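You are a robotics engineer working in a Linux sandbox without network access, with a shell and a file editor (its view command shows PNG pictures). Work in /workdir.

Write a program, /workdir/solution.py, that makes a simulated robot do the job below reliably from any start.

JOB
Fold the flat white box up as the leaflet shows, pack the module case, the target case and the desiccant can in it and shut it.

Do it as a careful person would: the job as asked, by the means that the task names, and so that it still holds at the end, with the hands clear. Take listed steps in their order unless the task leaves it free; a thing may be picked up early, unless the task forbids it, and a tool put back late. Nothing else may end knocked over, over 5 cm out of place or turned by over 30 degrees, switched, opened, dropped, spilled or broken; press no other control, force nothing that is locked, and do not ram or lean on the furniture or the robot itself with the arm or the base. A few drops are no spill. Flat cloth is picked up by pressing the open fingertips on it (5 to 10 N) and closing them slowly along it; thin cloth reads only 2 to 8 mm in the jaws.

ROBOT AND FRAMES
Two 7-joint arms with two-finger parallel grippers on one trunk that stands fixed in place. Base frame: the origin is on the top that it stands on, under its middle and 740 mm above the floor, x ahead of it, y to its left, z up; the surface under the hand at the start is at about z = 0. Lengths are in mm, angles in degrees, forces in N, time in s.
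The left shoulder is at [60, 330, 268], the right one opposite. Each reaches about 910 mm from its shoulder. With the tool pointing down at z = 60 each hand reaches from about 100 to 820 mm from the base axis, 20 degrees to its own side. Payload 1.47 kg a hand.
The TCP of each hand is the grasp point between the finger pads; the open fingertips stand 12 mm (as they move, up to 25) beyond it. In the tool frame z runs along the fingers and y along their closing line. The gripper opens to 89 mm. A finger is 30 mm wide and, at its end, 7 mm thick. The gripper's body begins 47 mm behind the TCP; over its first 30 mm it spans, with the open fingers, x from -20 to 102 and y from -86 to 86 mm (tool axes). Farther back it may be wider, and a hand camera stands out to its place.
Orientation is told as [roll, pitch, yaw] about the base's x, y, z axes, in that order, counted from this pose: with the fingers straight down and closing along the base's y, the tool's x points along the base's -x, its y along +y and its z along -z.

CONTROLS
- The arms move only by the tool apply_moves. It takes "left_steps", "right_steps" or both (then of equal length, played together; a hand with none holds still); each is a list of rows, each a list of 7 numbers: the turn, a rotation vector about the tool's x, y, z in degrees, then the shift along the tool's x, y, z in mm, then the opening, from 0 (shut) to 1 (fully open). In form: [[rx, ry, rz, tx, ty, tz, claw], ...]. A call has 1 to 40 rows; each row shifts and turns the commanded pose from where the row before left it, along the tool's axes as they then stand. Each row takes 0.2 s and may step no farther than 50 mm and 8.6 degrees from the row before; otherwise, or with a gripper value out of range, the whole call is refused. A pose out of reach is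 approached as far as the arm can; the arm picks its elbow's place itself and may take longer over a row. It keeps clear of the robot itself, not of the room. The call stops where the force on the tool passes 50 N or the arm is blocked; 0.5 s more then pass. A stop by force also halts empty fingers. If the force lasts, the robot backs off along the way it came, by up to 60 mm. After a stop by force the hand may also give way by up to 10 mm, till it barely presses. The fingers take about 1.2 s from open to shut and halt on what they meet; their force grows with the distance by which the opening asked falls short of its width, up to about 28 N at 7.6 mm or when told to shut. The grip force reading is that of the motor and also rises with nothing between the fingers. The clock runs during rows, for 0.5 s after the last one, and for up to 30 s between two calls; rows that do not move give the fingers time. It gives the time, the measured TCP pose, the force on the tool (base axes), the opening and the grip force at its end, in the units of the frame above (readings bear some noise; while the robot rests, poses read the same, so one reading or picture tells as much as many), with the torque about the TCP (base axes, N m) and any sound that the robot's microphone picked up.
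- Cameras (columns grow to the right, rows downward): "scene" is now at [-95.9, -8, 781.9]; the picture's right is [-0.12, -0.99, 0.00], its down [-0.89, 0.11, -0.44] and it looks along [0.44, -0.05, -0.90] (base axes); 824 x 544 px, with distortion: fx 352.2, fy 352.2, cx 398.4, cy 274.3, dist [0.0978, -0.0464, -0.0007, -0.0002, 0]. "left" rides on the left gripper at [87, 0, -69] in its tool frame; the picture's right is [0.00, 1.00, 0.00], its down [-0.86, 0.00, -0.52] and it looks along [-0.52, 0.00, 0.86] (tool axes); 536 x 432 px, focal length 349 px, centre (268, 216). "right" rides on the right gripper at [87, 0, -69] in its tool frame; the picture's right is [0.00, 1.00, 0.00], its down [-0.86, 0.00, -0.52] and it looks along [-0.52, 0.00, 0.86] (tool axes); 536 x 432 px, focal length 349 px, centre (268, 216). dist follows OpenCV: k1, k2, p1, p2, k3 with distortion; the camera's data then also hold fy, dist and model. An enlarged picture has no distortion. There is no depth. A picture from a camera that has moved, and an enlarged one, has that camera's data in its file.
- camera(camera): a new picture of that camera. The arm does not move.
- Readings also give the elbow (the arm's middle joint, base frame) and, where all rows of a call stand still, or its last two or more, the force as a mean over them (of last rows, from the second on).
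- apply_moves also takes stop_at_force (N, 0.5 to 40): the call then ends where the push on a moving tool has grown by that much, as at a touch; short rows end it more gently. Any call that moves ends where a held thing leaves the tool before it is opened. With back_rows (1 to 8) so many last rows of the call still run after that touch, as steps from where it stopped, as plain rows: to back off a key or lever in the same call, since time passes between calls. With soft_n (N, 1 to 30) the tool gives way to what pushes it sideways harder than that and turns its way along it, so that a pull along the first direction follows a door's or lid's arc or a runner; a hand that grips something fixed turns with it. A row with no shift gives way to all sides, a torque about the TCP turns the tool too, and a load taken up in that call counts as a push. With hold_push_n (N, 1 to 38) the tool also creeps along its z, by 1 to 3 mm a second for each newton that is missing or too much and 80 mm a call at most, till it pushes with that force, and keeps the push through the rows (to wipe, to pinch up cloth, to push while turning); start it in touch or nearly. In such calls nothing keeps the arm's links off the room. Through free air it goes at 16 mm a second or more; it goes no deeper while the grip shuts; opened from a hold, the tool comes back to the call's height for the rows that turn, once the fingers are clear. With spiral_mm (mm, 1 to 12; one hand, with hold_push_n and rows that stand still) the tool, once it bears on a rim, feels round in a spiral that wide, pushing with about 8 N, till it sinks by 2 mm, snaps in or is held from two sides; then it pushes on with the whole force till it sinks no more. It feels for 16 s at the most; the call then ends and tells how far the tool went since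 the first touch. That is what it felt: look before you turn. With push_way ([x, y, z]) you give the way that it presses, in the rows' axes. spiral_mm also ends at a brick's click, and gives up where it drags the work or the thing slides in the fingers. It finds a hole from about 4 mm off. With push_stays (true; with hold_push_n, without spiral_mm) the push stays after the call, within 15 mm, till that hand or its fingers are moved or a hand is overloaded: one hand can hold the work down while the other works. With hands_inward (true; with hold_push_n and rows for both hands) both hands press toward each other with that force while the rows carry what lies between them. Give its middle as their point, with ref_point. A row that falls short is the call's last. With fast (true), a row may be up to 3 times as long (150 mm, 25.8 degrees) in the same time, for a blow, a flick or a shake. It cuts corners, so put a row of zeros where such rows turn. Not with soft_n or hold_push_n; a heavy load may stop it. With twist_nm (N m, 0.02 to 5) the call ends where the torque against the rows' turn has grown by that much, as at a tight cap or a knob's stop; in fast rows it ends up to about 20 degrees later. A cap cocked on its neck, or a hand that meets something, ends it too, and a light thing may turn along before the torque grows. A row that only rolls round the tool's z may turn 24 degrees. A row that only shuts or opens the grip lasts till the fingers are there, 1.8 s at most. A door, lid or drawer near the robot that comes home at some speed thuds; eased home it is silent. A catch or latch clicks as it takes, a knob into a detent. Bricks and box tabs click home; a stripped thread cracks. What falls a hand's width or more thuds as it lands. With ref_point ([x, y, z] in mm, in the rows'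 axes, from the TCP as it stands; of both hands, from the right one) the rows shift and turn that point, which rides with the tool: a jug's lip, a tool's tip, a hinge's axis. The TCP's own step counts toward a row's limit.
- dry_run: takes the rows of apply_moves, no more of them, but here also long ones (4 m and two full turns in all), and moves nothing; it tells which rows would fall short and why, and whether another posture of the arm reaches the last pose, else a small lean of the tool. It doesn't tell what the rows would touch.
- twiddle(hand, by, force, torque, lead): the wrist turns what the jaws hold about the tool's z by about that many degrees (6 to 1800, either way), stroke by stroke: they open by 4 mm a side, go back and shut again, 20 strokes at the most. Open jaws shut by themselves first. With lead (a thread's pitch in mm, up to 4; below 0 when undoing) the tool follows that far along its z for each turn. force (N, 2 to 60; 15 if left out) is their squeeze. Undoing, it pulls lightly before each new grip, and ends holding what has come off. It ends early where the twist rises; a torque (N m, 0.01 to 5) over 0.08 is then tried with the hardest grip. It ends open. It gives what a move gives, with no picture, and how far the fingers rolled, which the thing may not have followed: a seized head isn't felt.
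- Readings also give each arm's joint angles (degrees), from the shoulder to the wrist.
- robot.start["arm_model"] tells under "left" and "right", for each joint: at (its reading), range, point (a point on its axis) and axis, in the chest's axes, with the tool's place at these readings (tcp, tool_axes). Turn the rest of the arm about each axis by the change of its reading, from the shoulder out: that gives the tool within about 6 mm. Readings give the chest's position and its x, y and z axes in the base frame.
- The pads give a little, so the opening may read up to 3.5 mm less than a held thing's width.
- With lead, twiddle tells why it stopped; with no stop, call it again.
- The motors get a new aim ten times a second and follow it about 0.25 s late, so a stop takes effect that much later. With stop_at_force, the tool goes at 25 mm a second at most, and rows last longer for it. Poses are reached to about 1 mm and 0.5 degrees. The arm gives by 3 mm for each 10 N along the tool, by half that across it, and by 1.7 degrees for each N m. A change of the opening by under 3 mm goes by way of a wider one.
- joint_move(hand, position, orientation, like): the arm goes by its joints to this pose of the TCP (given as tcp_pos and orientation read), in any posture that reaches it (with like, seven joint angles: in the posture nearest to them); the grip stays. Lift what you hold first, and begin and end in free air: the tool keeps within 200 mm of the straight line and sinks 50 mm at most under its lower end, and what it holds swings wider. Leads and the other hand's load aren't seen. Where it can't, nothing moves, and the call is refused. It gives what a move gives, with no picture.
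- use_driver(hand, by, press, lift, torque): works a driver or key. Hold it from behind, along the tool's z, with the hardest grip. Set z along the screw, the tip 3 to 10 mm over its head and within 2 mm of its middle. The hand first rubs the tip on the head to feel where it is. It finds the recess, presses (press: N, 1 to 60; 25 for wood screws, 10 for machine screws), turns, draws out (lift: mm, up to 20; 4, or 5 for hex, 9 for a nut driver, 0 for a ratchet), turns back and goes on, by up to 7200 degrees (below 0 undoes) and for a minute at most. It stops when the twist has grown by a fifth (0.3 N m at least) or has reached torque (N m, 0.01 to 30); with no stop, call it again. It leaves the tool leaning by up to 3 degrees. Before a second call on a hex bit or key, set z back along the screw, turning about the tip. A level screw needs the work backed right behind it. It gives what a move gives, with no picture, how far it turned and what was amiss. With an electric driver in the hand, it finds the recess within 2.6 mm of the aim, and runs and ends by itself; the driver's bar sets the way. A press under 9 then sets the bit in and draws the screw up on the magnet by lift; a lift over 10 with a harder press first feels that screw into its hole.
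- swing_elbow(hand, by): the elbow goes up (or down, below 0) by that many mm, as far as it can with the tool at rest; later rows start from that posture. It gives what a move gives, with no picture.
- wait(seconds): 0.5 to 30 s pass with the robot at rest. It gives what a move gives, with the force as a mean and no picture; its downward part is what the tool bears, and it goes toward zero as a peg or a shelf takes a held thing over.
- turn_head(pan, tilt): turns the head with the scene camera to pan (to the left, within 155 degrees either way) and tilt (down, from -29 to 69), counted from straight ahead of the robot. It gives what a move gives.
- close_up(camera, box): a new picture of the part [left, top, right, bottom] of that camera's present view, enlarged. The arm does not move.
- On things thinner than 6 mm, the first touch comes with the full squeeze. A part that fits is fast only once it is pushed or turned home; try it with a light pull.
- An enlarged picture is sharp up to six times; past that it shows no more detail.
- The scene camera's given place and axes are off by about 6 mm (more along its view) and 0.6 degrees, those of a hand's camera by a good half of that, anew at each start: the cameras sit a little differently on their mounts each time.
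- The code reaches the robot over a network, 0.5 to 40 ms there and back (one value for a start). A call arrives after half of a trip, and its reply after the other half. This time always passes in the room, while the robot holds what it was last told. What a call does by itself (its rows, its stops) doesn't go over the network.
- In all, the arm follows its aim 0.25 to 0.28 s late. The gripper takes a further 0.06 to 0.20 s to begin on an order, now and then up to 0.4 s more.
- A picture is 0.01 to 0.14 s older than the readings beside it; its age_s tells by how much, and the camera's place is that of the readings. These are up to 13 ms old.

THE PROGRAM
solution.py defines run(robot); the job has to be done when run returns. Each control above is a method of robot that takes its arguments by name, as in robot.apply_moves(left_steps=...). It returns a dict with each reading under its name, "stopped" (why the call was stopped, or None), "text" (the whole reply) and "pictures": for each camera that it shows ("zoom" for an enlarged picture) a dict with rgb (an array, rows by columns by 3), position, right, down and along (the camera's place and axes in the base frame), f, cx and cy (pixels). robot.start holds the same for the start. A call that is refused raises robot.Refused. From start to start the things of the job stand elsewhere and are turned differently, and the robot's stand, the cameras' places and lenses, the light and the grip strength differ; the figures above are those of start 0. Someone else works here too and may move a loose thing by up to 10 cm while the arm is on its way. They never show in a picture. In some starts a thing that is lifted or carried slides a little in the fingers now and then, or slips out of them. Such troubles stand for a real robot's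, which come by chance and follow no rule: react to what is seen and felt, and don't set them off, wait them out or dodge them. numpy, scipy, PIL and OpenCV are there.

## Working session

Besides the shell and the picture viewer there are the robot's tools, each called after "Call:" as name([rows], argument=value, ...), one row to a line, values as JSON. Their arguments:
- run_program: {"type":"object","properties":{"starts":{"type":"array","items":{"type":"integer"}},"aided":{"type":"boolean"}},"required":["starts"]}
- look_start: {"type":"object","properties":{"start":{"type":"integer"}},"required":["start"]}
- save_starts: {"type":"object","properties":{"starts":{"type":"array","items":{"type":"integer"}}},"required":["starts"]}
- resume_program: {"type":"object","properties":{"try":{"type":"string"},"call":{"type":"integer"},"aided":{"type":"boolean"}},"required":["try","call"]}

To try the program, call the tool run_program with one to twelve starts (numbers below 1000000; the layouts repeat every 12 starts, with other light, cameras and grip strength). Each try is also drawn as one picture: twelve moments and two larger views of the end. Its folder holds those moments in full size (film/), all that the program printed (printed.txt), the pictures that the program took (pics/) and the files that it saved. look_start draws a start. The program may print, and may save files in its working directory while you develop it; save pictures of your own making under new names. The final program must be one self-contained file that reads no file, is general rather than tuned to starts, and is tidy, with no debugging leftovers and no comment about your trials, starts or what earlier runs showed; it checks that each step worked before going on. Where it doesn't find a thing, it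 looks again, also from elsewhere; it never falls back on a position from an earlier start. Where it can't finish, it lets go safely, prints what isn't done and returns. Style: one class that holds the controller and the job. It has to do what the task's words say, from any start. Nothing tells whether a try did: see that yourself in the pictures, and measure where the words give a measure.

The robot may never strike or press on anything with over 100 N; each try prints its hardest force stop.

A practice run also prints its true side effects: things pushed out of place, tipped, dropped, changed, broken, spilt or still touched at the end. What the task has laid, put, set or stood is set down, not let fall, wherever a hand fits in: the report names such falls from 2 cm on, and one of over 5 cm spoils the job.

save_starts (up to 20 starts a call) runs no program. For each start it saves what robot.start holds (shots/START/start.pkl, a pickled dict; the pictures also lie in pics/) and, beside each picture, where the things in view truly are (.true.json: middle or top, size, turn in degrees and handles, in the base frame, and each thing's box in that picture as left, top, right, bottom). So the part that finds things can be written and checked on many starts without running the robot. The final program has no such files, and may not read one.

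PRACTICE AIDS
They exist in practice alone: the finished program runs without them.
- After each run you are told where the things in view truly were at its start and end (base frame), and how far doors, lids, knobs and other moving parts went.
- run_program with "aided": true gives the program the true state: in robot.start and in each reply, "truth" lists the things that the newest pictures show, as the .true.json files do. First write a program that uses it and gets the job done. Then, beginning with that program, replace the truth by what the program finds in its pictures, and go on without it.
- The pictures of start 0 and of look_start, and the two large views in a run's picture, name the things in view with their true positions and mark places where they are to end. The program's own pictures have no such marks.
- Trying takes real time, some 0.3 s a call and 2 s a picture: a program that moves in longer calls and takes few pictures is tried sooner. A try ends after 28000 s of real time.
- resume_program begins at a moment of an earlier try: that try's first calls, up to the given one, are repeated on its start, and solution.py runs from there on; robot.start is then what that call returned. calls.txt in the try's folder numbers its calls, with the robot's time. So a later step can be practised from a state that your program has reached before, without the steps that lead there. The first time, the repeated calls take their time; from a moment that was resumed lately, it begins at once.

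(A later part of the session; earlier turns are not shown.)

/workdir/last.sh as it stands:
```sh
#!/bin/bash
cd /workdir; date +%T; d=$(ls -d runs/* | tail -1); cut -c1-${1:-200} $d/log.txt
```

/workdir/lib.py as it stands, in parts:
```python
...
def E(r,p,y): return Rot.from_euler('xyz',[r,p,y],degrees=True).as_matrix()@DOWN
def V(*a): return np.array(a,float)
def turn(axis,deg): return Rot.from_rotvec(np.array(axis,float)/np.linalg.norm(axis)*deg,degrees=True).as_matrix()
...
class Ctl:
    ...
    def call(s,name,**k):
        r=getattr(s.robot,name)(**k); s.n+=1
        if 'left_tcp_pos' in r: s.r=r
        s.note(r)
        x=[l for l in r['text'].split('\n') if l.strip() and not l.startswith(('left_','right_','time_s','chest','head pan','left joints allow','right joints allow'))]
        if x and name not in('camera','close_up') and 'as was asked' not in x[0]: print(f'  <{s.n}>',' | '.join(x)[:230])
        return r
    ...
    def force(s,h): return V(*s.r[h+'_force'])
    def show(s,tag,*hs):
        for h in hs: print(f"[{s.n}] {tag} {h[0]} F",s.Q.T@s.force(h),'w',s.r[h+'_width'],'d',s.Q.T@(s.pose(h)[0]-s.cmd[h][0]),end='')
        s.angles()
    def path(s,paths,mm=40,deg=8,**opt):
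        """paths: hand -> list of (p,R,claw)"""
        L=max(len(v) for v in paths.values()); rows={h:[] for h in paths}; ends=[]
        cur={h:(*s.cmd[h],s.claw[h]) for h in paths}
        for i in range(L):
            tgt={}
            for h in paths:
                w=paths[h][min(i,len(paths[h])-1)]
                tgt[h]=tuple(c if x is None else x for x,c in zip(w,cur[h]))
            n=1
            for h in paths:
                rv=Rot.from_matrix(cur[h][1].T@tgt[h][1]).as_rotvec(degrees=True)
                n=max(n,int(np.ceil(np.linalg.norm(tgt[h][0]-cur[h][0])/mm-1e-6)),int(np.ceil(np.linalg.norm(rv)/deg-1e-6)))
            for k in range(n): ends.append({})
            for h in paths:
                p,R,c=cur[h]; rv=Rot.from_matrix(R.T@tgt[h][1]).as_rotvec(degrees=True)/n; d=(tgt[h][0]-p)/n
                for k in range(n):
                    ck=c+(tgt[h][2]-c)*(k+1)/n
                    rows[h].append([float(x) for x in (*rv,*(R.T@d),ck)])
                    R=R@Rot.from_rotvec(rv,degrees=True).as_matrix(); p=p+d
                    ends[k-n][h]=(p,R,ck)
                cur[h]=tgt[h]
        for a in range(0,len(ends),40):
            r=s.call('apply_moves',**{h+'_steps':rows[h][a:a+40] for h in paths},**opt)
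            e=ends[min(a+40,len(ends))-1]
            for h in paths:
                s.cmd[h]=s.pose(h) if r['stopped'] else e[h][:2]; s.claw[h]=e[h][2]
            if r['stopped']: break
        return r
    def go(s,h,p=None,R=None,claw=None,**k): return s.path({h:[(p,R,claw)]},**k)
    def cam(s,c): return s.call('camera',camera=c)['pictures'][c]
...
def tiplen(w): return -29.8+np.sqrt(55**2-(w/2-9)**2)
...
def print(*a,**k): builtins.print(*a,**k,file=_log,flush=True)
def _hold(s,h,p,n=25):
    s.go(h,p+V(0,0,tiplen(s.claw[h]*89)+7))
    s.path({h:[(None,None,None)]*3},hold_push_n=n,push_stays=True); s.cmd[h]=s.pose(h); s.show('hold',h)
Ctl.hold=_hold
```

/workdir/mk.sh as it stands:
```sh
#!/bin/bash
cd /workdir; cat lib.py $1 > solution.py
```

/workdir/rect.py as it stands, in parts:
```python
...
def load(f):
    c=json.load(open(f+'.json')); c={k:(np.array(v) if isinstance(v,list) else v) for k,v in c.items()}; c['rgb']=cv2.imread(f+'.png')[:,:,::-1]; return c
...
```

```bash
cd /workdir; ./last.sh
```

```text
13:06:33
[6] hold r F [ 0.1 15.  33.8] w 0.0 d [0. 0. 0.]   RB=1 [215.0, 29.0, 2.0] 167.0 0
[7]    RB=1 [215.0, 29.0, 2.0] 167.0 0
edge z0 0.04136013499784852
[12] 122 push l F [-5.3  0.6  0.6] w 0.0 d [-2.6  0.3  0.2]   RB=1 [215.0, 30.0, 2.0] 167.0 0
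[13] 122 4 l F [-7.1  0.1 -2.5] w 0.0 d [-2.6 -0.  -0.2]   LS=5 RB=1 [215.0, 30.0, 2.0] 167.0 0
[14] 122 8 l F [-7.   0.3 -3. ] w 0.0 d [-2.7 -0.4 -0.4]   LS=8 RB=1 [215.0, 30.0, 2.0] 168.0 0
[15] 122 rel l F [-0.3  0.3 -0.7] w 0.0 d [ 0.2  0.2 -0.4]   RB=1 [215.0, 30.0, 2.0] 168.0 0
[17] 119 push l F [-10.5  -0.5   0.2] w 0.0 d [-5.  -0.5  1.1]   LS=2 RB=1 [215.0, 30.0, 2.0] 168.0 0
[18] 119 4 l F [-9.8  0.8 -2.7] w 0.0 d [-5.1 -0.6  0.6]   LS=7 RB=1 [215.0, 31.0, 2.0] 168.0 0
[19] 119 8 l F [-9.7 -1.1 -2.6] w 0.0 d [-5.4 -0.7  0. ]   LS=10 RS=1 RB=1 [215.0, 31.0, 2.0] 168.0 0
[20] 119 rel l F [-0.6 -1.  -0.4] w 0.0 d [-0.7 -0.3 -0.9]   RS=1 RB=1 [215.0, 31.0, 2.0] 168.0 0
back z0 -0.0586398650021529
[25] 122 push l F [-5.3  0.5 -0.1] w 0.0 d [-2.7  0.1  1.1]   LS=1 RS=1 RB=1 [215.0, 31.0, 2.0] 168.0 0
[26] 122 4 l F [-6.2  1.  -1.4] w 0.0 d [-2.6 -0.2  0.2]   LS=6 RS=1 RB=1 [215.0, 31.0, 2.0] 168.0 0
[27] 122 8 l F [-6.9  0.2 -2.7] w 0.0 d [-2.6  0.   0.1]   LS=10 RS=1 RB=1 [215.0, 31.0, 2.0] 168.0 0
[28] 122 rel l F [ 0.5 -0.2 -0.3] w 0.0 d [ 0.6  0.  -0.8]   RS=1 RB=1 [215.0, 31.0, 2.0] 168.0 0
[30] 119 push l F [-9.1 -2.  -1.1] w 0.0 d [-5.1 -0.7  1.1]   LS=1 RS=1 RB=1 [215.0, 31.0, 2.0] 168.0 0
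[31] 119 4 l F [-10.2  -0.8  -1.9] w 0.0 d [-4.8 -0.9  0.6]   LS=7 RS=1 RB=1 [215.0, 32.0, 2.0] 168.0 0
[32] 119 8 l F [-9.5 -1.3 -2.1] w 0.0 d [-5.1 -0.8  0.2]   LS=11 RS=1 RB=1 [215.0, 32.0, 2.0] 168.0 0
[33] 119 rel l F [ 0.3 -0.   0.3] w 0.0 d [-0.1 -0.  -0.7]   RS=1 RB=1 [215.0, 32.0, 2.0] 168.0 0
pad z0 0.5254811564274355
[38] 122 push l F [-3.8 -0.9  0.5] w 60.4 d [-2.2 -0.5  0.3]   RS=1 RB=1 [215.0, 32.0, 2.0] 168.0 0
[39] 122 4 l F [-3.3  0.7 -2.1] w 60.4 d [-2.  -0.2 -0.2]   LS=6 RS=1 RB=1 [215.0, 32.0, 2.0] 168.0 0
[40] 122 8 l F [-0.4 -0.3 -0.1] w 59.4 d [ 0.2 -0.1 -0.1]   RS=1 RB=1 [215.0, 32.0, 2.0] 168.0 0
[41] 122 rel l F [-0.2 -0.5  0.1] w 59.4 d [-0.4 -0.1 -0.4]   RS=1 RB=1 [215.0, 32.0, 2.0] 168.0 0
[43] 119 push l F [-7.5 -0.8 -0.6] w 61.3 d [-4.5 -0.1  0.6]   LS=2 RS=1 RB=1 [215.0, 32.0, 2.0] 168.0 0
[44] 119 4 l F [-9.7 -0.2 -1.4] w 61.3 d [-4.  -0.1  0.4]   LS=8 RS=1 RB=1 [215.0, 32.0, 2.0] 168.0 0
[45] 119 8 l F [-9.2 -0.3 -2.6] w 61.7 d [-4.2 -0.3  0.2]   LS=11 RS=1 RB=1 [215.0, 32.0, 2.0] 168.0 0
[46] 119 rel l F [0.6 0.8 0.1] w 59.8 d [-0.8 -0.8 -0.8]   RS=1 RB=1 [215.0, 33.0, 2.0] 168.0 0
[48] 119,-0.2 l F [-6.9 -0.3 -0.6] w 61.3 d [-4.4 -0.2  1.1]   LS=2 RS=1 RB=1 [215.0, 33.0, 2.0] 168.0 0
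[49] 118,8 l F [-9.  -0.7 -3. ] w 61.3 d [-4.5 -0.5  0.1]   LS=11 RS=1 RB=1 [215.0, 33.0, 2.0] 168.0 0
[50] 117.5,12 l F [0.5 0.5 0.2] w 59.8 d [-0.1 -0.  -0.7]   RS=1 RB=1 [215.0, 33.0, 2.0] 168.0 0
[51] 117,15 l F [-0.9 -0.3  0.1] w 59.8 d [-1.1 -0.2 -0.3]   RS=1 RB=1 [215.0, 33.0, 2.0] 168.0 0
[52] 116,17 l F [ 0.7 -0.8  0.1] w 59.8 d [-1.1 -0.7 -0.4]   RS=1 RB=1 [215.0, 33.0, 2.0] 168.0 0
[53] 114,18 l F [0.3 0.9 0.2] w 59.8 d [-0.5 -0.2 -0.3]   RS=1 RB=1 [215.0, 33.0, 2.0] 168.0 0
[54] 110,18 l F [-0.5 -0.2  0.6] w 59.8 d [-0.4  0.1 -0.3]   RS=1 RB=1 [215.0, 33.0, 2.0] 168.0 0
[55] 105,18 l F [-1.   0.1  0.2] w 59.8 d [-0.6 -0.2 -0.3]   RS=1 RB=1 [215.0, 33.0, 2.0] 168.0 0
[56] 130,18 l F [ 0.2 -0.8  0.1] w 59.8 d [-1.3 -0.7  0.2]   RS=1 RB=1 [215.0, 33.0, 2.0] 168.0 0
[57] 100,20 l F [-0.9 -0.2 -0.5] w 59.8 d [-1.1 -0.2 -0.1]   RS=1 RB=1 [215.0, 33.0, 2.0] 168.0 0
[58] 130,20 l F [-0.2 -0.4  0.7] w 59.8 d [-2.1 -0.3  0.2]   RS=1 RB=1 [215.0, 33.0, 2.0] 168.0 0
[59] 92,20 l F [-0.4 -0.1  0.6] w 59.8 d [-1.8  0.3 -0.1]   RS=1 RB=1 [215.0, 33.0, 2.0] 168.0 0
[60] 88,20 l F [ 0.   0.7 -0.9] w 59.8 d [-1.7 -0.3  0.1]   RS=1 RB=1 [215.0, 33.0, 2.0] 168.0 0
[61] 130,20 l F [-0.1 -0.5 -0.1] w 59.8 d [-1.8 -0.1 -0.1]   RS=1 RB=1 [215.0, 33.0, 2.0] 168.0 0
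[62] 88,25 l F [-0.4 -0.2  0.1] w 59.8 d [-2.4 -0.2 -0.8]   RS=1 RB=1 [215.0, 33.0, 2.0] 168.0 0
[63] 82,25 l F [-0.1 -0.  -0.4] w 59.8 d [-1.3  0.  -0.9]   RS=1 RB=1 [215.0, 33.0, 2.0] 168.0 0
[64] 130,25 l F [ 0.2 -0.4  0.5] w 59.8 d [-2.2 -0.1 -0.8]   RS=1 RB=1 [215.0, 33.0, 2.0] 168.0 0
[65] 76,25 l F [-5.2  0.4 -0.9] w 58.8 d [-4.3 -0.   0.6]   RS=1 RB=1 [215.0, 33.0, 2.0] 168.0 0
[66] 130,25 l F [-0.1  0.1  1.1] w 59.8 d [-2.2 -0.5 -0.5]   RS=1 RB=1 [215.0, 33.0, 2.0] 168.0 0
[68]    RS=1 RB=1 [215.0, 34.0, 2.0] 167.0 0
```

```bash
cd /workdir; cat >> rect.py <<'EOF'
def ray(c,x,y):
    if 'dist' in c:
        K=np.array([[c['f'],0,c['cx']],[0,c.get('fy',c['f']),c['cy']],[0,0,1]]); a,b=cv2.undistortPoints(np.array([[[x,y]]],float),K,c['dist'])[0,0]
    else: a,b=(x-c['cx'])/c['f'],(y-c['cy'])/c['f']
    d=c['along']+a*c['right']+b*c['down']; return c['position'],d/np.linalg.norm(d)
def tri(*rs):
    A=sum(np.eye(3)-np.outer(d,d) for o,d in rs); b=sum((np.eye(3)-np.outer(d,d))@o for o,d in rs); return np.linalg.solve(A,b).round(0)
def onz(r,z): return (r[0]+r[1]*(z-r[0][2])/r[1][2]).round(0)
EOF
python3 - <<'EOF'
import sys; sys.path.insert(0,'/workdir')
from rect import *
a=load('runs/002_start0/pics/008_zoom'); b=load('runs/006_start7/pics/043_zoom'); t=load('shots/10/pics/000_scene');e=load('shots/8/pics/000_scene')
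print(tri(ray(a,519,294),ray(b,322/.7,283/.7)),tri(ray(a,612,285),ray(b,361/.7,254/.7)))
print('pole foot',tri(ray(t,770-600+80,1548-1200+60),ray(e,1360-1200+80,1103-800+60)))
print('plate rear',tri(ray(t,705-600+80,1577-1200+60),ray(e,1293-1200+80,1127-800+60)))
print('base bottom',onz(ray(e,1378-1200+80,1186-800+60),0),onz(ray(e,1410-1200+80,1165-800+60),0))
s0=load('shots/0/pics/000_scene')
for p in [(80,183),(519,145),(610,395),(0,480),(178,277),(358,242)]: print(p,onz(ray(s0,*p),0))
EOF
```

```text
[78. 25. 93.] [ 81. -29.  74.]
pole foot [ 3. 26. 78.]
plate rear [-82.  23.  95.]
base bottom [-15. -45.   0.] [ 33. -38.   0.]
(80, 183) [660. 757.   0.]
(519, 145) [ 659. -460.    0.]
(610, 395) [ -45. -453.    0.]
(0, 480) [-47. 733.   0.]
(178, 277) [342. 468.   0.]
(358, 242) [389.  36.   0.]
```

```bash
cd /workdir
cat > e3.py <<'EOF'
def run(robot):
    c=Ctl(robot); c.frame(214.8,29,167.33)
    w=50
    c.go('left',V(300,-60,300),claw=w/89); 
    c.jump('left',V(340,20,100),E(0,0,-13))
    c.jump('right',V(300,-200,200),E(0,0,120))
    c.go('right',c.P(60,60,45),claw=0)
    c.hold('right',c.P(60,60,0),25)
    c.snap()
    def pose(u,z,roll=0,yaw=0,lean=0):
        # low finger's tip corner at u,z
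        R=c.Q@turn([0,1,0],-lean)@turn([0,0,1],yaw)@turn([1,0,0],-roll)@E(0,0,180)
        return (c.P(-u,-10,z)-R@V(15.5,-w/2-3,tiplen(w)),R,None)
    print(pose(130,0,5,3)[1]@V(0,56,0)@c.Q)
    c.go('left',*pose(131,20));c.go('left',*pose(131,3,0,3))
    c.go('left',*pose(131,-4,0,3),mm=1,stop_at_force=2)
    z0=c.pose('left')[0][2]-tiplen(w); print('z0',z0)
    for u,z,ro,ya,le in [(122,0,0,3,0),(122,.3,6,3,0),(120,.3,6,-3,0),(119,6,0,-3,0),(119,6,0,0,0),(118,8,0,0,0),(114,12,0,0,0),(130,12,0,0,0),(130,1,0,0,0),(118,2,0,0,0),(112,8,0,0,0),(102,15,0,0,0),(130,10,0,0,0),(130,3,0,0,0),(115,3,0,0,0),(100,12,0,0,0),(88,18,0,0,0),(125,12,0,0,0),(105,12,0,0,0),(88,22,0,0,0),(78,25,0,0,0),(120,20,0,0,0),(88,22,0,0,0),(70,22,0,0,0),(120,20,0,0,0)]:
        c.go('left',*pose(u,z+z0,ro,ya,le),mm=3,deg=2); c.show(f'{u},{z},{ro},{ya}','left')
    c.call('wait',seconds=10)
    c.snap()
EOF
./mk.sh e3.py
```

```text
(no output)
```

Call:
run_program(starts=[7], aided=true)

```text
start 7: the simulator could not run this start; take another
```

```bash
cd /workdir; ./last.sh
```

```text
13:08:18
[6] hold r F [-0.3 12.8 31. ] w 0.1 d [0. 0. 0.]   RB=1 [215.0, 29.0, 2.0] 167.0 0
[7]    RB=1 [215.0, 29.0, 2.0] 167.0 0
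[  2.9 -55.7   4.9]
z0 -0.021288467691476853
[11] 122,0,0,3 l F [-7.  -3.6  0.3] w 50.7 d [-3.9 -1.1  1.9]   LS=2 RB=1 [214.0, 30.0, 2.0] 168.0 0
[12] 122,0.3,6,3 l F [-4.3 -1.8 -0.7] w 50.5 d [-2.7 -0.5  0.3]   LS=6 RB=1 [214.0, 31.0, 2.0] 168.0 0
[13] 120,0.3,6,-3 l F [-5.8 -1.8 -0.5] w 49.8 d [-2.8 -0.7  0.1]   LS=6 RB=1 [214.0, 31.0, 2.0] 168.0 0
[14] 119,6,0,-3 l F [-4.9 -1.7 -2.6] w 49.8 d [-2.5 -1.6 -0.4]   LS=10 RB=1 [213.0, 32.0, 2.0] 169.0 0
[15] 119,6,0,0 l F [-5.2 -0.9 -1.8] w 49.8 d [-2.2 -0.3  0.2]   LS=7 RB=1 [213.0, 32.0, 2.0] 169.0 0
[16] 118,8,0,0 l F [-5.9 -1.4 -2.1] w 49.8 d [-2.6 -0.6  0.2]   LS=8 RB=1 [213.0, 33.0, 2.0] 169.0 0
[17] 114,12,0,0 l F [-0.6 -0.4 -0.4] w 50.5 d [ 0.4  0.1 -0.1]   RB=1 [213.0, 33.0, 2.0] 169.0 0
[18] 130,12,0,0 l F [ 0.  -0.1 -0.8] w 50.5 d [-0.   0.6 -0.1]   RB=1 [213.0, 33.0, 2.0] 169.0 0
[19] 130,1,0,0 l F [0.1 0.  0.6] w 50.5 d [-0.4 -0.3 -0.1]   RB=1 [213.0, 33.0, 2.0] 169.0 0
[20] 118,2,0,0 l F [-5.3 -0.9 -1.1] w 49.8 d [-3.3  0.2  0.9]   LS=2 RB=1 [213.0, 33.0, 2.0] 169.0 0
[21] 112,8,0,0 l F [-9.9 -3.2 -2.2] w 49.4 d [-6.4 -2.   1.1]   LS=11 RB=1 [212.0, 35.0, 2.0] 170.0 0
[22] 102,15,0,0 l F [-14.7  -2.4   1.6] w 50.5 d [-9.8  0.1  5. ]   LS=30 RB=1 [211.0, 36.0, 2.0] 171.0 0
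[23] 130,10,0,0 l F [ 0.3 -0.5  0.4] w 49.7 d [ 0.  -0.  -0.2]   LS=11 RB=1 [210.0, 37.0, 2.0] 171.0 0
[24] 130,3,0,0 l F [0.1 0.3 0. ] w 49.7 d [-0.4  0.2  0.3]   LS=11 RB=1 [211.0, 37.0, 2.0] 171.0 0
[25] 115,3,0,0 l F [-4.9  0.8 -0.7] w 49.7 d [-2.8  0.1  0.8]   LS=12 RB=1 [211.0, 37.0, 2.0] 171.0 0
[26] 100,12,0,0 l F [-15.6  -2.8   3. ] w 49.1 d [-11.1   0.4   5.9]   LS=35 RB=1 [210.0, 37.0, 1.0] 171.0 0
[27] 88,18,0,0 l F [-7.3 -0.2  4.2] w 50.0 d [-5.2  1.5  3.5]   LS=71 RB=1 [210.0, 37.0, 1.0] 171.0 0
[28] 125,12,0,0 l F [0.1 0.2 0.9] w 49.5 d [ 0.7  0.3 -0. ]   LS=34 RB=1 [210.0, 37.0, 2.0] 171.0 0
[29] 105,12,0,0 l F [-6.4 -1.3  4.5] w 49.5 d [-4.2  0.4  3.5]   LS=41 RB=1 [210.0, 37.0, 1.0] 171.0 0
```

```bash
cd /workdir; d=$(ls -d runs/* | tail -1); ls -R $d | head -30; tail -3 $d/calls.txt; cat $d/printed.txt | tail -5
cat > e3.py <<'EOF'
def run(robot):
    c=Ctl(robot); c.frame(214.8,29,167.33)
    w=0
    c.go('left',V(300,-60,300),claw=w/89); 
    c.jump('left',V(340,20,100),E(0,0,257))
    c.jump('right',V(300,-200,200),E(0,0,120))
    c.go('right',c.P(72,15,45),claw=0)
    c.hold('right',c.P(72,15,0),20)
    c.snap()
    def pose(u,z,lean=0,v=-10):
        R=c.Q@turn([0,1,0],-lean)@E(0,0,90)
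        return (c.P(-u,v,z)-R@V(0,-6.1,tiplen(w)),R,None)
    c.go('left',*pose(131,20));c.go('left',*pose(131,3))
    c.go('left',*pose(131,-4),mm=1,stop_at_force=2)
    c.path({'left':[pose(131,0),pose(120,-.5)]+[pose(86.6+32*np.cos(a),1+32*np.sin(a)) for a in np.radians([10,20,30,40,50,60])]},mm=3); c.show('arc','left')
    c.go('left',*pose(135,30),mm=5); c.show('rel','left')
    for u,z,le,v in [(135,6,25,-10),(115,7,25,-10),(105,18,25,-10),(88,28,25,-10),(120,25,25,-10),(120,25,25,-55),(90,28,25,-55),(78,28,25,-55),(110,28,25,-55),(88,30,25,-55),(70,28,15,-55),(110,30,15,-55),(88,30,15,-55),(70,28,15,-55),(64,20,10,-55),(75,30,10,-55),(110,30,10,-55),(88,30,15,-55),(70,28,15,-55),(64,20,10,-55),(60,12,5,-55),(70,30,10,-55),(110,30,10,-55)]:
        c.go('left',*pose(u,z,le,v),mm=4); c.show(f'{u},{z}','left')
    c.call('wait',seconds=10)
    c.snap()
EOF
./mk.sh e3.py
```

```text
runs/010_start7:
log.txt
pics
printed.txt
solution.py

runs/010_start7/pics:
000_left.json
000_left.png
000_right.json
000_right.png
000_scene.json
000_scene.png
008_zoom.json
008_zoom.png
tail: cannot open 'runs/010_start7/calls.txt' for reading: No such file or directory
```

Call:
run_program(starts=[7], aided=true)

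```text
start 7: the program ran to its end; ended at 75 s after 37 calls; force stops 0; side effects: sample box is still touched; picture: runs/011_start7/film.png
truly, at the start (base frame, mm): flat white box middle [215.0, 29.0, 2.0], turned 167.0 degrees; module case middle [398.0, -433.0, 10.0], turned 74.0 degrees; flat white box inside top [214.0, 27.0, 3.0], turned 167.0 degrees; target case middle [289.0, -375.0, 11.0], turned -14.0 degrees; desiccant can middle [332.0, -224.0, 14.0], turned -134.0 degrees; leaflet middle [504.0, -22.0, 133.0], turned -93.0 degrees; flat white box left back ear middle [296.0, -92.0, 2.0], turned to 0.0 degrees (shut 90.0, open 0.0); flat white box left side middle [318.0, 6.0, 2.0], turned to 0.0 degrees (shut 90.0, open 0.0); flat white box left lid wing middle [266.0, -187.0, 2.0], turned to 0.0 degrees (shut 90.0, open 0.0); flat white box left front ear middle [340.0, 106.0, 2.0], turned to 0.0 degrees (shut 90.0, open 0.0); hex key middle [499.0, -352.0, 1.0], turned -78.0 degrees; flat white box back wall middle [193.0, -70.0, 2.0], turned to -0.0 degrees (shut 90.0, open 0.0); hex key middle [259.0, -412.0, 2.0], turned -104.0 degrees; flat white box lid middle [172.0, -164.0, 2.0], turned to 0.0 degrees (shut 90.0, open 0.0); flat white box front wall middle [237.0, 128.0, 2.0], turned to -0.0 degrees (shut 90.0, open 0.0); flat white box wall top middle [242.0, 150.0, 2.0], turned to 0.0 degrees (shut 90.0, open 0.0)
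truly, at the end (base frame, mm): flat white box middle [215.0, 32.0, 2.0], turned 168.0 degrees; flat white box inside top [215.0, 30.0, 3.0], turned 168.0 degrees; target case middle [289.0, -375.0, 11.0], turned -14.0 degrees; desiccant can middle [332.0, -224.0, 14.0], turned -134.0 degrees; flat white box right side middle [111.0, 55.0, 2.0], turned to 1.5 degrees (shut 90.0, open 0.0); flat white box left front ear middle [340.0, 109.0, 3.0], turned to -0.0 degrees (shut 90.0, open 0.0); flat white box left side middle [319.0, 9.0, 3.0], turned to 4.8 degrees (shut 90.0, open 0.0); flat white box right back ear middle [90.0, -44.0, 2.0], turned to 0.4 degrees (shut 90.0, open 0.0); flat white box back wall middle [193.0, -67.0, 2.0], turned to 0.4 degrees (shut 90.0, open 0.0); flat white box right front ear middle [133.0, 155.0, 2.0], turned to 0.0 degrees (shut 90.0, open 0.0); flat white box front wall middle [237.0, 131.0, 2.0], turned to 0.1 degrees (shut 90.0, open 0.0); flat white box wall top middle [242.0, 153.0, 2.0], turned to -0.0 degrees (shut 90.0, open 0.0); flat white box inner wall middle [246.0, 175.0, 2.0], turned to -0.0 degrees (shut 90.0, open 0.0); leaflet middle [504.0, -22.0, 133.0], turned -93.0 degrees; flat white box right lid wing middle [78.0, -143.0, 2.0], turned to 0.0 degrees (shut 90.0, open 0.0); flat white box lid middle [173.0, -161.0, 2.0], turned to -0.4 degrees (shut 90.0, open 0.0)
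truly, parts that move: flat white box left back ear turns from 90 (shut) to 0 (open) degrees: 0 at the start, 0 to 0 on the way, 0 at the end; flat white box left side turns from 90 (shut) to 0 (open) degrees: 0 at the start, 0 to 5.3 on the way, 4.8 at the end; flat white box left lid wing turns from 90 (shut) to 0 (open) degrees: 0 at the start, 0 to 0 on the way, 0 at the end; flat white box left front ear turns from 90 (shut) to 0 (open) degrees: 0 at the start, 0 to 0 on the way, -0 at the end; flat white box back wall turns from 90 (shut) to 0 (open) degrees: -0 at the start, -0 to 0.4 on the way, 0.4 at the end; flat white box lid turns from 90 (shut) to 0 (open) degrees: 0 at the start, -0.4 to 0 on the way, -0.4 at the end; flat white box front wall turns from 90 (shut) to 0 (open) degrees: -0 at the start, -0 to 0.1 on the way, 0.1 at the end; flat white box wall top turns from 90 (shut) to 0 (open) degrees: 0 at the start, 0 to 0 on the way, -0 at the end
```

```bash
cd /workdir; ./last.sh
```

```text
13:17:53
[6] hold r F [-0.6 10.4 24.6] w 0.1 d [0. 0. 0.]    [215.0, 29.0, 2.0] 167.0 0
[7]     [215.0, 29.0, 2.0] 167.0 0
[11] arc l F [ 0.5 -0.1 -0.3] w 0.0 d [ 0.8 -0.  -0.4]   LS=5 RS=2 [214.0, 30.0, 2.0] 168.0 0
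[12] rel l F [ 0.1 -0.1  0.7] w 0.0 d [ 0.4  0.5 -0.5]   LS=5 RS=2 [214.0, 30.0, 2.0] 168.0 0
[13] 135,6 l F [-0.6  0.3 -0.3] w 0.0 d [0.4 0.3 0.5]   LS=5 RS=2 [214.0, 30.0, 2.0] 168.0 0
[14] 115,7 l F [-2.4 -0.3  1.8] w 0.0 d [0.5 0.6 0.5]   RS=2 [214.0, 31.0, 2.0] 168.0 0
[15] 105,18 l F [ 0.  -0.5  0.3] w 0.0 d [ 1.2 -0.1 -0.5]   LS=5 RS=2 [214.0, 31.0, 2.0] 168.0 0
[16] 88,28 l F [-0.5 -0.4 -0.5] w 0.0 d [ 0.2 -0.5 -0.5]   LS=5 RS=2 [214.0, 31.0, 2.0] 168.0 0
[17] 120,25 l F [-0.1 -0.3  0.7] w 0.0 d [-0.1 -0.7 -0.3]   LS=5 RS=2 [214.0, 31.0, 2.0] 168.0 0
[18] 120,25 l F [ 0.  -0.1 -0.8] w 0.0 d [-0.4 -0.5 -0.3]   LS=5 RS=2 [215.0, 31.0, 2.0] 168.0 0
[19] 90,28 l F [-0.3 -0.3 -0.6] w 0.0 d [-0.5 -0.2 -0.7]   LS=5 RS=2 [215.0, 31.0, 2.0] 168.0 0
[20] 78,28 l F [ 0.2  0.2 -0.5] w 0.0 d [-0.1  0.2 -0.5]   LS=5 RS=2 [215.0, 31.0, 2.0] 168.0 0
[21] 110,28 l F [-0.9  0.2 -0.5] w 0.0 d [-0.3 -0.5  0.1]   LS=5 RS=2 [215.0, 31.0, 2.0] 168.0 0
[22] 88,30 l F [ 0.7  0.3 -0.4] w 0.0 d [ 1.  -0.4  0.8]   LS=5 RS=2 [215.0, 31.0, 2.0] 168.0 0
[23] 70,28 l F [-0.4  0.5  0.2] w 0.0 d [-0.6 -0.6  0.3]   LS=5 RS=2 [215.0, 31.0, 2.0] 168.0 0
[24] 110,30 l F [ 0.7  0.2 -0.2] w 0.0 d [-0.7 -0.7  0.2]   LS=5 RS=2 [215.0, 31.0, 2.0] 168.0 0
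[25] 88,30 l F [0.1 0.5 0.2] w 0.0 d [-0.6 -0.8  0.2]   LS=5 RS=2 [215.0, 31.0, 2.0] 168.0 0
[26] 70,28 l F [ 0.2  0.5 -1. ] w 0.0 d [-0.5 -1.2  0.2]   LS=5 RS=2 [215.0, 31.0, 2.0] 168.0 0
[27] 64,20 l F [ 0.3 -0.3 -0.2] w 0.0 d [-0.6 -0.2  0.5]   LS=5 RS=2 [215.0, 31.0, 2.0] 168.0 0
[28] 75,30 l F [ 0.5  0.3 -0.2] w 0.0 d [-0.8 -0.3 -0.1]   LS=5 RS=2 [215.0, 31.0, 2.0] 168.0 0
[29] 110,30 l F [-1.  -0.  -0.4] w 0.0 d [-0.1 -1.  -0.1]   LS=5 RS=2 [215.0, 32.0, 2.0] 168.0 0
[30] 88,30 l F [-0.3 -0.3  0.5] w 0.0 d [0.1 0.  1. ]   LS=5 RS=2 [215.0, 32.0, 2.0] 168.0 0
[31] 70,28 l F [0.1 0.3 0.5] w 0.0 d [ 0.1 -0.9  0.5]   LS=5 RS=2 [215.0, 32.0, 2.0] 168.0 0
[32] 64,20 l F [-0.4 -0.3  0.4] w 0.0 d [-0.1 -0.   0.4]   LS=5 RS=2 [215.0, 32.0, 2.0] 168.0 0
[33] 60,12 l F [ 0.2  0.7 -0.3] w 0.0 d [-0.3 -0.4  0.3]   LS=5 RS=2 [215.0, 32.0, 2.0] 168.0 0
[34] 70,30 l F [ 0.3 -0.  -0.1] w 0.0 d [ 0.  -0.8  0.3]   LS=5 RS=2 [215.0, 32.0, 2.0] 168.0 0
[35] 110,30 l F [-0.7  0.4 -0.2] w 0.0 d [ 0.2 -0.3  0.6]   LS=5 RS=2 [215.0, 32.0, 2.0] 168.0 0
[37]    LS=5 RS=2 [215.0, 32.0, 2.0] 168.0 0
```

```bash
cd /workdir; which gcc cc g++ clang
python3 - <<'EOF'
s=open('/workdir/lib.py').read()
s=s.replace("""s.cmd[h]=s.pose(h) if r['stopped'] else e[h][:2]; s.claw[h]=e[h][2]""","""s.cmd[h]=s.pose(h) if r['stopped'] or 'hold_push_n' in opt else e[h][:2]; s.claw[h]=e[h][2]
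                if np.linalg.norm(s.pose(h)[0]-s.cmd[h][0])>4+np.linalg.norm(s.force(h)): print('SHORT',h,s.pose(h)[0]-s.cmd[h][0],s.r[h+'_joint angles']); s.cmd[h]=s.pose(h)""")
s+='''
def _hold(s,h,p,n=25):
    s.go(h,p+V(0,0,7)-s.cmd[h][1][:,2]*tiplen(s.claw[h]*89))
    way=[float(x) for x in s.cmd[h][1].T@V(0,0,-1)]
    s.path({h:[(None,None,None)]*3},hold_push_n=n,push_stays=True,push_way=way); s.show('hold',h)
    for i in range(2):
        f=s.force(h)*V(1,1,0)
        if np.linalg.norm(f)<2: break
        s.path({h:[(s.cmd[h][0]+f*.5,None,None)]*4},hold_push_n=n,push_stays=True,push_way=way); s.show('hold',h)
Ctl.hold=_hold
def _true_frame(s):
    T={t['name'][15:]:t for t in s.last if t['name'].startswith('flat')}
    A=[(0,0)];B=[T['']['centre'][:2]]
    for k,p in {'left side':(-86.6,0),'right side':(86.6,0),'front wall':(0,-81.7),'back wall':(0,81.6)}.items():
        if k in T: A.append(p);B.append(T[k]['pivot'][:2])
    A=np.array(A,float);B=np.array(B,float);a=A-A.mean(0);b=B-B.mean(0)
    y0=np.radians(T['']['yaw']); W=5000
    yaw=np.degrees(np.arctan2((a[:,0]*b[:,1]-a[:,1]*b[:,0]).sum()+W*np.sin(y0),(a*b).sum()+W*np.cos(y0)))
    o=B.mean(0)-turn([0,0,1],yaw)[:2,:2]@A.mean(0); s.frame(*o,yaw); print('frame',o,round(yaw,1)); return o,yaw
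Ctl.true_frame=_true_frame
'''
open('/workdir/lib.py','w').write(s)
EOF
cat > e3.py <<'EOF'
def run(robot):
    c=Ctl(robot); o,yaw=c.true_frame()
    c.go('left',V(300,-60,300)); 
    c.jump('left',c.P(0,30,100),E(0,0,yaw))
    c.cam('scene')
    c.hold('left',c.P(0,30,0),10)
    c.frame(215,10,180)
    c.go('left',c.P(0,30,c.cmd['left'][0][2]),E(0,0,180),mm=5,deg=2,hold_push_n=10); c.show('drag','left')
    c.go('left',c.P(0,30,60));c.go('left',c.P(-130,0,60),E(0,0,270),0);
    c.jump('right',V(300,-200,200),E(0,0,110))
    c.snap(); c.true_frame()
    c.go('right',c.P(68,15,45),claw=0)
    c.hold('right',c.P(68,15,0),28)
    def pose(u,z,lean=0,v=-5):
        R=c.Q@turn([0,1,0],-lean)@E(0,0,90)
        return (c.P(-u,v,z)-R@V(0,-6.1,tiplen(0)),R,None)
    LS=lambda: [t['now'] for t in c.last if t['name'].endswith('left side')][0]
    def st(tag):
        p,R=c.pose('left'); q=c.Q.T@(p+R@V(0,-6.1,tiplen(0))-c.o); c.show(f'{tag} tip {q[[0,2]]}','left')
    c.go('left',*pose(131,20));c.go('left',*pose(131,3))
    c.go('left',*pose(131,-4),mm=1,stop_at_force=2)
    for N in (20,24,28):
        c.path({'left':[pose(133,10),pose(131,2),pose(131,0),pose(130,-.3)]},mm=5)
        for deg in (0,15,30,45):
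            a=np.radians(deg); ft=min(5.8,deg*.4)
            c.go('left',*pose(86.6+39*np.cos(a)-.55*(N*np.cos(a)+ft*np.sin(a)),39*np.sin(a)-.3*(N*np.sin(a)-ft*np.cos(a))-.5),mm=3); st(f'lift {deg}')
        c.go('left',*pose(140,20),mm=5); st('rel')
        if LS()>12: break
    def at(deg,r=33):
        a=np.radians(deg); n=V(np.sin(a),-np.cos(a)); d=V(np.cos(a),np.sin(a))
        if deg<90: p=V(86.6,1.6)+39*d+1.6*n; p=p+V(6.6,-8-(39-r))
        else: p=V(86.6,1.6)+r*d+1.6*n+V(6.6,-8); p=p+n*max(0,-n@V(6.6,-8))
        return p[0]-3*n[0],max(1,p[1]-1.5*n[1])
    for top,t in ((70,0),(90,0),(90,10),(110,0),(125,0),(135,0),(135,10),(145,0)):
        a0=LS(); u,z=at(a0)
        arc=[pose(*at(a)) for a in np.linspace(a0,top,6)]
        c.path({'left':[pose(u+8,z)]+arc},mm=4); st(f'top {top}')
        if t: c.call('wait',seconds=t); st('waited')
        c.path({'left':arc[::-1]+[pose(u+10,z)]},mm=6); st('rel')
    c.call('wait',seconds=10)
    c.snap()
EOF
./mk.sh e3.py
```

```text
which: no gcc in (/usr/local/sbin:/usr/local/bin:/usr/sbin:/usr/bin:/sbin:/bin)
which: no cc in (/usr/local/sbin:/usr/local/bin:/usr/sbin:/usr/bin:/sbin:/bin)
which: no g++ in (/usr/local/sbin:/usr/local/bin:/usr/sbin:/usr/bin:/sbin:/bin)
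which: no clang in (/usr/local/sbin:/usr/local/bin:/usr/sbin:/usr/bin:/sbin:/bin)
```

Call:
run_program(starts=[7], aided=true)

```text
start 7: the program ran to its end; ended at 123 s after 45 calls; force stops 0; side effects: sample box is still touched; picture: runs/012_start7/film.png
truly, at the start (base frame, mm): flat white box middle [215.0, 29.0, 2.0], turned 167.0 degrees; module case middle [398.0, -433.0, 10.0], turned 74.0 degrees; flat white box inside top [214.0, 27.0, 3.0], turned 167.0 degrees; target case middle [289.0, -375.0, 11.0], turned -14.0 degrees; desiccant can middle [332.0, -224.0, 14.0], turned -134.0 degrees; leaflet middle [504.0, -22.0, 133.0], turned -93.0 degrees; flat white box left back ear middle [296.0, -92.0, 2.0], turned to 0.0 degrees (shut 90.0, open 0.0); flat white box left side middle [318.0, 6.0, 2.0], turned to 0.0 degrees (shut 90.0, open 0.0); flat white box left lid wing middle [266.0, -187.0, 2.0], turned to 0.0 degrees (shut 90.0, open 0.0); flat white box left front ear middle [340.0, 106.0, 2.0], turned to 0.0 degrees (shut 90.0, open 0.0); hex key middle [499.0, -352.0, 1.0], turned -78.0 degrees; flat white box back wall middle [193.0, -70.0, 2.0], turned to -0.0 degrees (shut 90.0, open 0.0); hex key middle [259.0, -412.0, 2.0], turned -104.0 degrees; flat white box lid middle [172.0, -164.0, 2.0], turned to 0.0 degrees (shut 90.0, open 0.0); flat white box front wall middle [237.0, 128.0, 2.0], turned to -0.0 degrees (shut 90.0, open 0.0); flat white box wall top middle [242.0, 150.0, 2.0], turned to 0.0 degrees (shut 90.0, open 0.0)
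truly, at the end (base frame, mm): flat white box middle [214.0, 29.0, 2.0], turned 168.0 degrees; flat white box inside top [214.0, 27.0, 3.0], turned 168.0 degrees; target case middle [289.0, -375.0, 11.0], turned -14.0 degrees; desiccant can middle [332.0, -224.0, 14.0], turned -134.0 degrees; flat white box left side middle [302.0, 10.0, 21.0], turned to 80.2 degrees (shut 90.0, open 0.0); flat white box right side middle [110.0, 52.0, 2.0], turned to 0.2 degrees (shut 90.0, open 0.0); flat white box right back ear middle [89.0, -47.0, 2.0], turned to 0.7 degrees (shut 90.0, open 0.0); flat white box left front ear middle [324.0, 110.0, 21.0], turned to -1.2 degrees (shut 90.0, open 0.0); flat white box back wall middle [192.0, -70.0, 2.0], turned to 0.2 degrees (shut 90.0, open 0.0); flat white box right front ear middle [132.0, 152.0, 2.0], turned to 0.0 degrees (shut 90.0, open 0.0); flat white box front wall middle [236.0, 128.0, 2.0], turned to 0.0 degrees (shut 90.0, open 0.0); flat white box wall top middle [240.0, 150.0, 2.0], turned to -0.0 degrees (shut 90.0, open 0.0); leaflet middle [504.0, -22.0, 133.0], turned -93.0 degrees; flat white box inner wall middle [245.0, 172.0, 2.0], turned to -0.0 degrees (shut 90.0, open 0.0); flat white box right lid wing middle [77.0, -146.0, 2.0], turned to 0.0 degrees (shut 90.0, open 0.0); flat white box lid middle [172.0, -164.0, 2.0], turned to -0.2 degrees (shut 90.0, open 0.0)
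truly, parts that move: flat white box left back ear turns from 90 (shut) to 0 (open) degrees: 0 at the start, -2.4 to 0.1 on the way, -1.2 at the end; flat white box left side turns from 90 (shut) to 0 (open) degrees: 0 at the start, 0 to 135.9 on the way, 80.2 at the end; flat white box left lid wing turns from 90 (shut) to 0 (open) degrees: 0 at the start, 0 to 0 on the way, 0 at the end; flat white box left front ear turns from 90 (shut) to 0 (open) degrees: 0 at the start, -2.4 to 0 on the way, -1.2 at the end; flat white box back wall turns from 90 (shut) to 0 (open) degrees: -0 at the start, -0 to 0.2 on the way, 0.2 at the end; flat white box lid turns from 90 (shut) to 0 (open) degrees: 0 at the start, -0.2 to 0 on the way, -0.2 at the end; flat white box front wall turns from 90 (shut) to 0 (open) degrees: -0 at the start, -0 to -0 on the way, 0 at the end; flat white box wall top turns from 90 (shut) to 0 (open) degrees: 0 at the start, 0 to 0 on the way, -0 at the end
```

```bash
cd /workdir; ./last.sh
```

```text
13:24:38
frame [214.9  29. ] 167.2
[5] hold l F [ 3.3 -3.4 13.7] w 89.2 d [0. 0. 0.]    [215.0, 29.0, 2.0] 167.0 0
[6] hold l F [ 0.1 -1.   9.3] w 89.2 d [0. 0. 0.]    [215.0, 29.0, 2.0] 167.0 0
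[7] drag l F [ 1.  -5.3  9.2] w 90.1 d [0. 0. 0.]    [215.0, 29.0, 2.0] 168.0 0
[11]     [215.0, 29.0, 2.0] 168.0 0
frame [214.6  28.6] 167.7
[14] hold r F [ 0.1 15.4 33.6] w 0.0 d [0. 0. 0.]   RB=1 [215.0, 29.0, 2.0] 168.0 0
[15] hold r F [ 1.3  2.6 30.6] w 0.0 d [0. 0. 0.]   RB=1 [215.0, 29.0, 2.0] 168.0 0
[16] hold r F [-0.1  0.7 30.3] w 0.0 d [0. 0. 0.]   RB=1 [215.0, 29.0, 2.0] 168.0 0
[21] lift 0 tip [-124.2    3.9] l F [-13.9   0.5   0.4] w 0.1 d [-9.1 -0.2  4.5]   LS=6 RB=1 [215.0, 29.0, 2.0] 168.0 0
[22] lift 15 tip [-121.5   12.5] l F [-13.9  -1.7  -0.9] w 0.1 d [-8.2 -0.9  2.9]   LS=19 RB=1 [214.0, 29.0, 2.0] 168.0 0
[23] lift 30 tip [-117.2   21.4] l F [-12.3  -2.3   1. ] w 0.1 d [-7.5 -0.7  4. ]   LS=34 RB=1 [214.0, 29.0, 2.0] 168.0 0
[24] lift 45 tip [-111.3   28.5] l F [-9.8 -1.3  3.3] w 0.1 d [-6.8 -0.6  4.6]   LS=46 RB=1 [214.0, 29.0, 1.0] 168.0 0
[25] rel tip [-140.    20.9] l F [-1.2 -0.3 -0.2] w 0.1 d [-0.  -0.4  0.9]   LS=19 RB=1 [214.0, 29.0, 2.0] 168.0 0
[26] top 70 tip [-108.9   26.4] l F [-5.5 -0.8  2.2] w 0.1 d [-3.5 -0.1  2.2]   LS=68 RB=1 [214.0, 29.0, 2.0] 168.0 0
[27] rel tip [-139.6    1.8] l F [ 0.4  0.2 -0.1] w 0.1 d [ 0.1 -0.3  0.8]   LS=32 RB=1 [214.0, 29.0, 2.0] 168.0 0
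[28] top 90 tip [-93.7  28.3] l F [-3.9 -1.   0.5] w 0.1 d [-1.8 -0.3  1.7]   LS=91 RB=1 [214.0, 29.0, 2.0] 168.0 0
[29] rel tip [-135.4    8.6] l F [ 0.6 -0.1 -0.8] w 0.1 d [ 0.3 -0.5  0.7]   LS=45 RB=1 [214.0, 29.0, 2.0] 168.0 0
[30] top 90 tip [-92.9  27.1] l F [-4.8  0.2 -1.6] w 0.1 d [-1.  -0.   0.5]   LS=93 RB=1 [214.0, 29.0, 2.0] 168.0 0
[31] waited tip [-92.6  27.2] l F [-4.   0.2 -0.2] w 0.1 d [-0.7 -0.1  0.6]   LS=93 RB=1 [214.0, 29.0, 2.0] 168.0 0
[32] rel tip [-129.   15.] l F [-0.6  0.2 -0.6] w 0.1 d [ 1.  -0.1  0.1]   LS=54 RB=1 [214.0, 29.0, 2.0] 168.0 0
[33] top 110 tip [-81.1  24.9] l F [-4.9  0.1 -0.4] w 0.1 d [-0.4 -0.5  0.3]   LS=113 RB=1 [214.0, 29.0, 2.0] 168.0 0
[34] rel tip [-124.    19.4] l F [-0.3 -0.8 -0.5] w 0.1 d [ 1.1 -0.8  0.4]   LS=59 RB=1 [214.0, 29.0, 2.0] 168.0 0
[35] top 125 tip [-73.2  21.8] l F [-4.5 -1.   0.6] w 0.1 d [ 0.  -0.3  1.2]   LS=127 RB=1 [214.0, 29.0, 2.0] 168.0 0
[36] rel tip [-120.5   21.4] l F [-0.4  0.2  0. ] w 0.1 d [ 1.6 -0.3  0.5]   LS=65 RB=1 [214.0, 29.0, 2.0] 168.0 0
[37] top 135 tip [-69.8  19.2] l F [-4.4 -1.1  1. ] w 0.1 d [-0.1 -0.2  1.5]   LS=134 RB=1 [214.0, 29.0, 2.0] 168.0 0
[38] rel tip [-117.2   23.1] l F [-0.2 -0.4  0.4] w 0.1 d [ 1.  -0.9  0.1]   LS=71 RB=1 [214.0, 29.0, 2.0] 168.0 0
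[39] top 135 tip [-69.9  18.9] l F [-3.4 -1.7  1.7] w 0.1 d [-0.2 -1.   1.2]   LS=134 RB=1 [214.0, 29.0, 1.0] 168.0 0
[40] waited tip [-69.7  18.9] l F [-3.4 -1.9  2.3] w 0.1 d [-0.  -0.8  1.2]   LS=134 RB=1 [214.0, 29.0, 2.0] 168.0 0
[41] rel tip [-113.6   25.2] l F [-0.2 -0.5  0.2] w 0.1 d [ 1.2 -0.1  0.9]   LS=80 RB=1 [214.0, 29.0, 2.0] 168.0 0
[42] top 145 tip [-68.8  18.4] l F [-4.6 -1.4  3.4] w 0.1 d [-1.7  0.1  3.6]   LS=136 LF=-2 LB=-2 RB=1 [214.0, 29.0, 1.0] 168.0 0
[43] rel tip [-107.    26.1] l F [ 0.3 -0.1 -0.2] w 0.1 d [ 1.8 -0.5  0.2]   LS=80 LF=-1 LB=-1 RB=1 [214.0, 29.0, 2.0] 168.0 0
[45]    LS=80 LF=-1 RB=1 [214.0, 29.0, 2.0] 168.0 0
```

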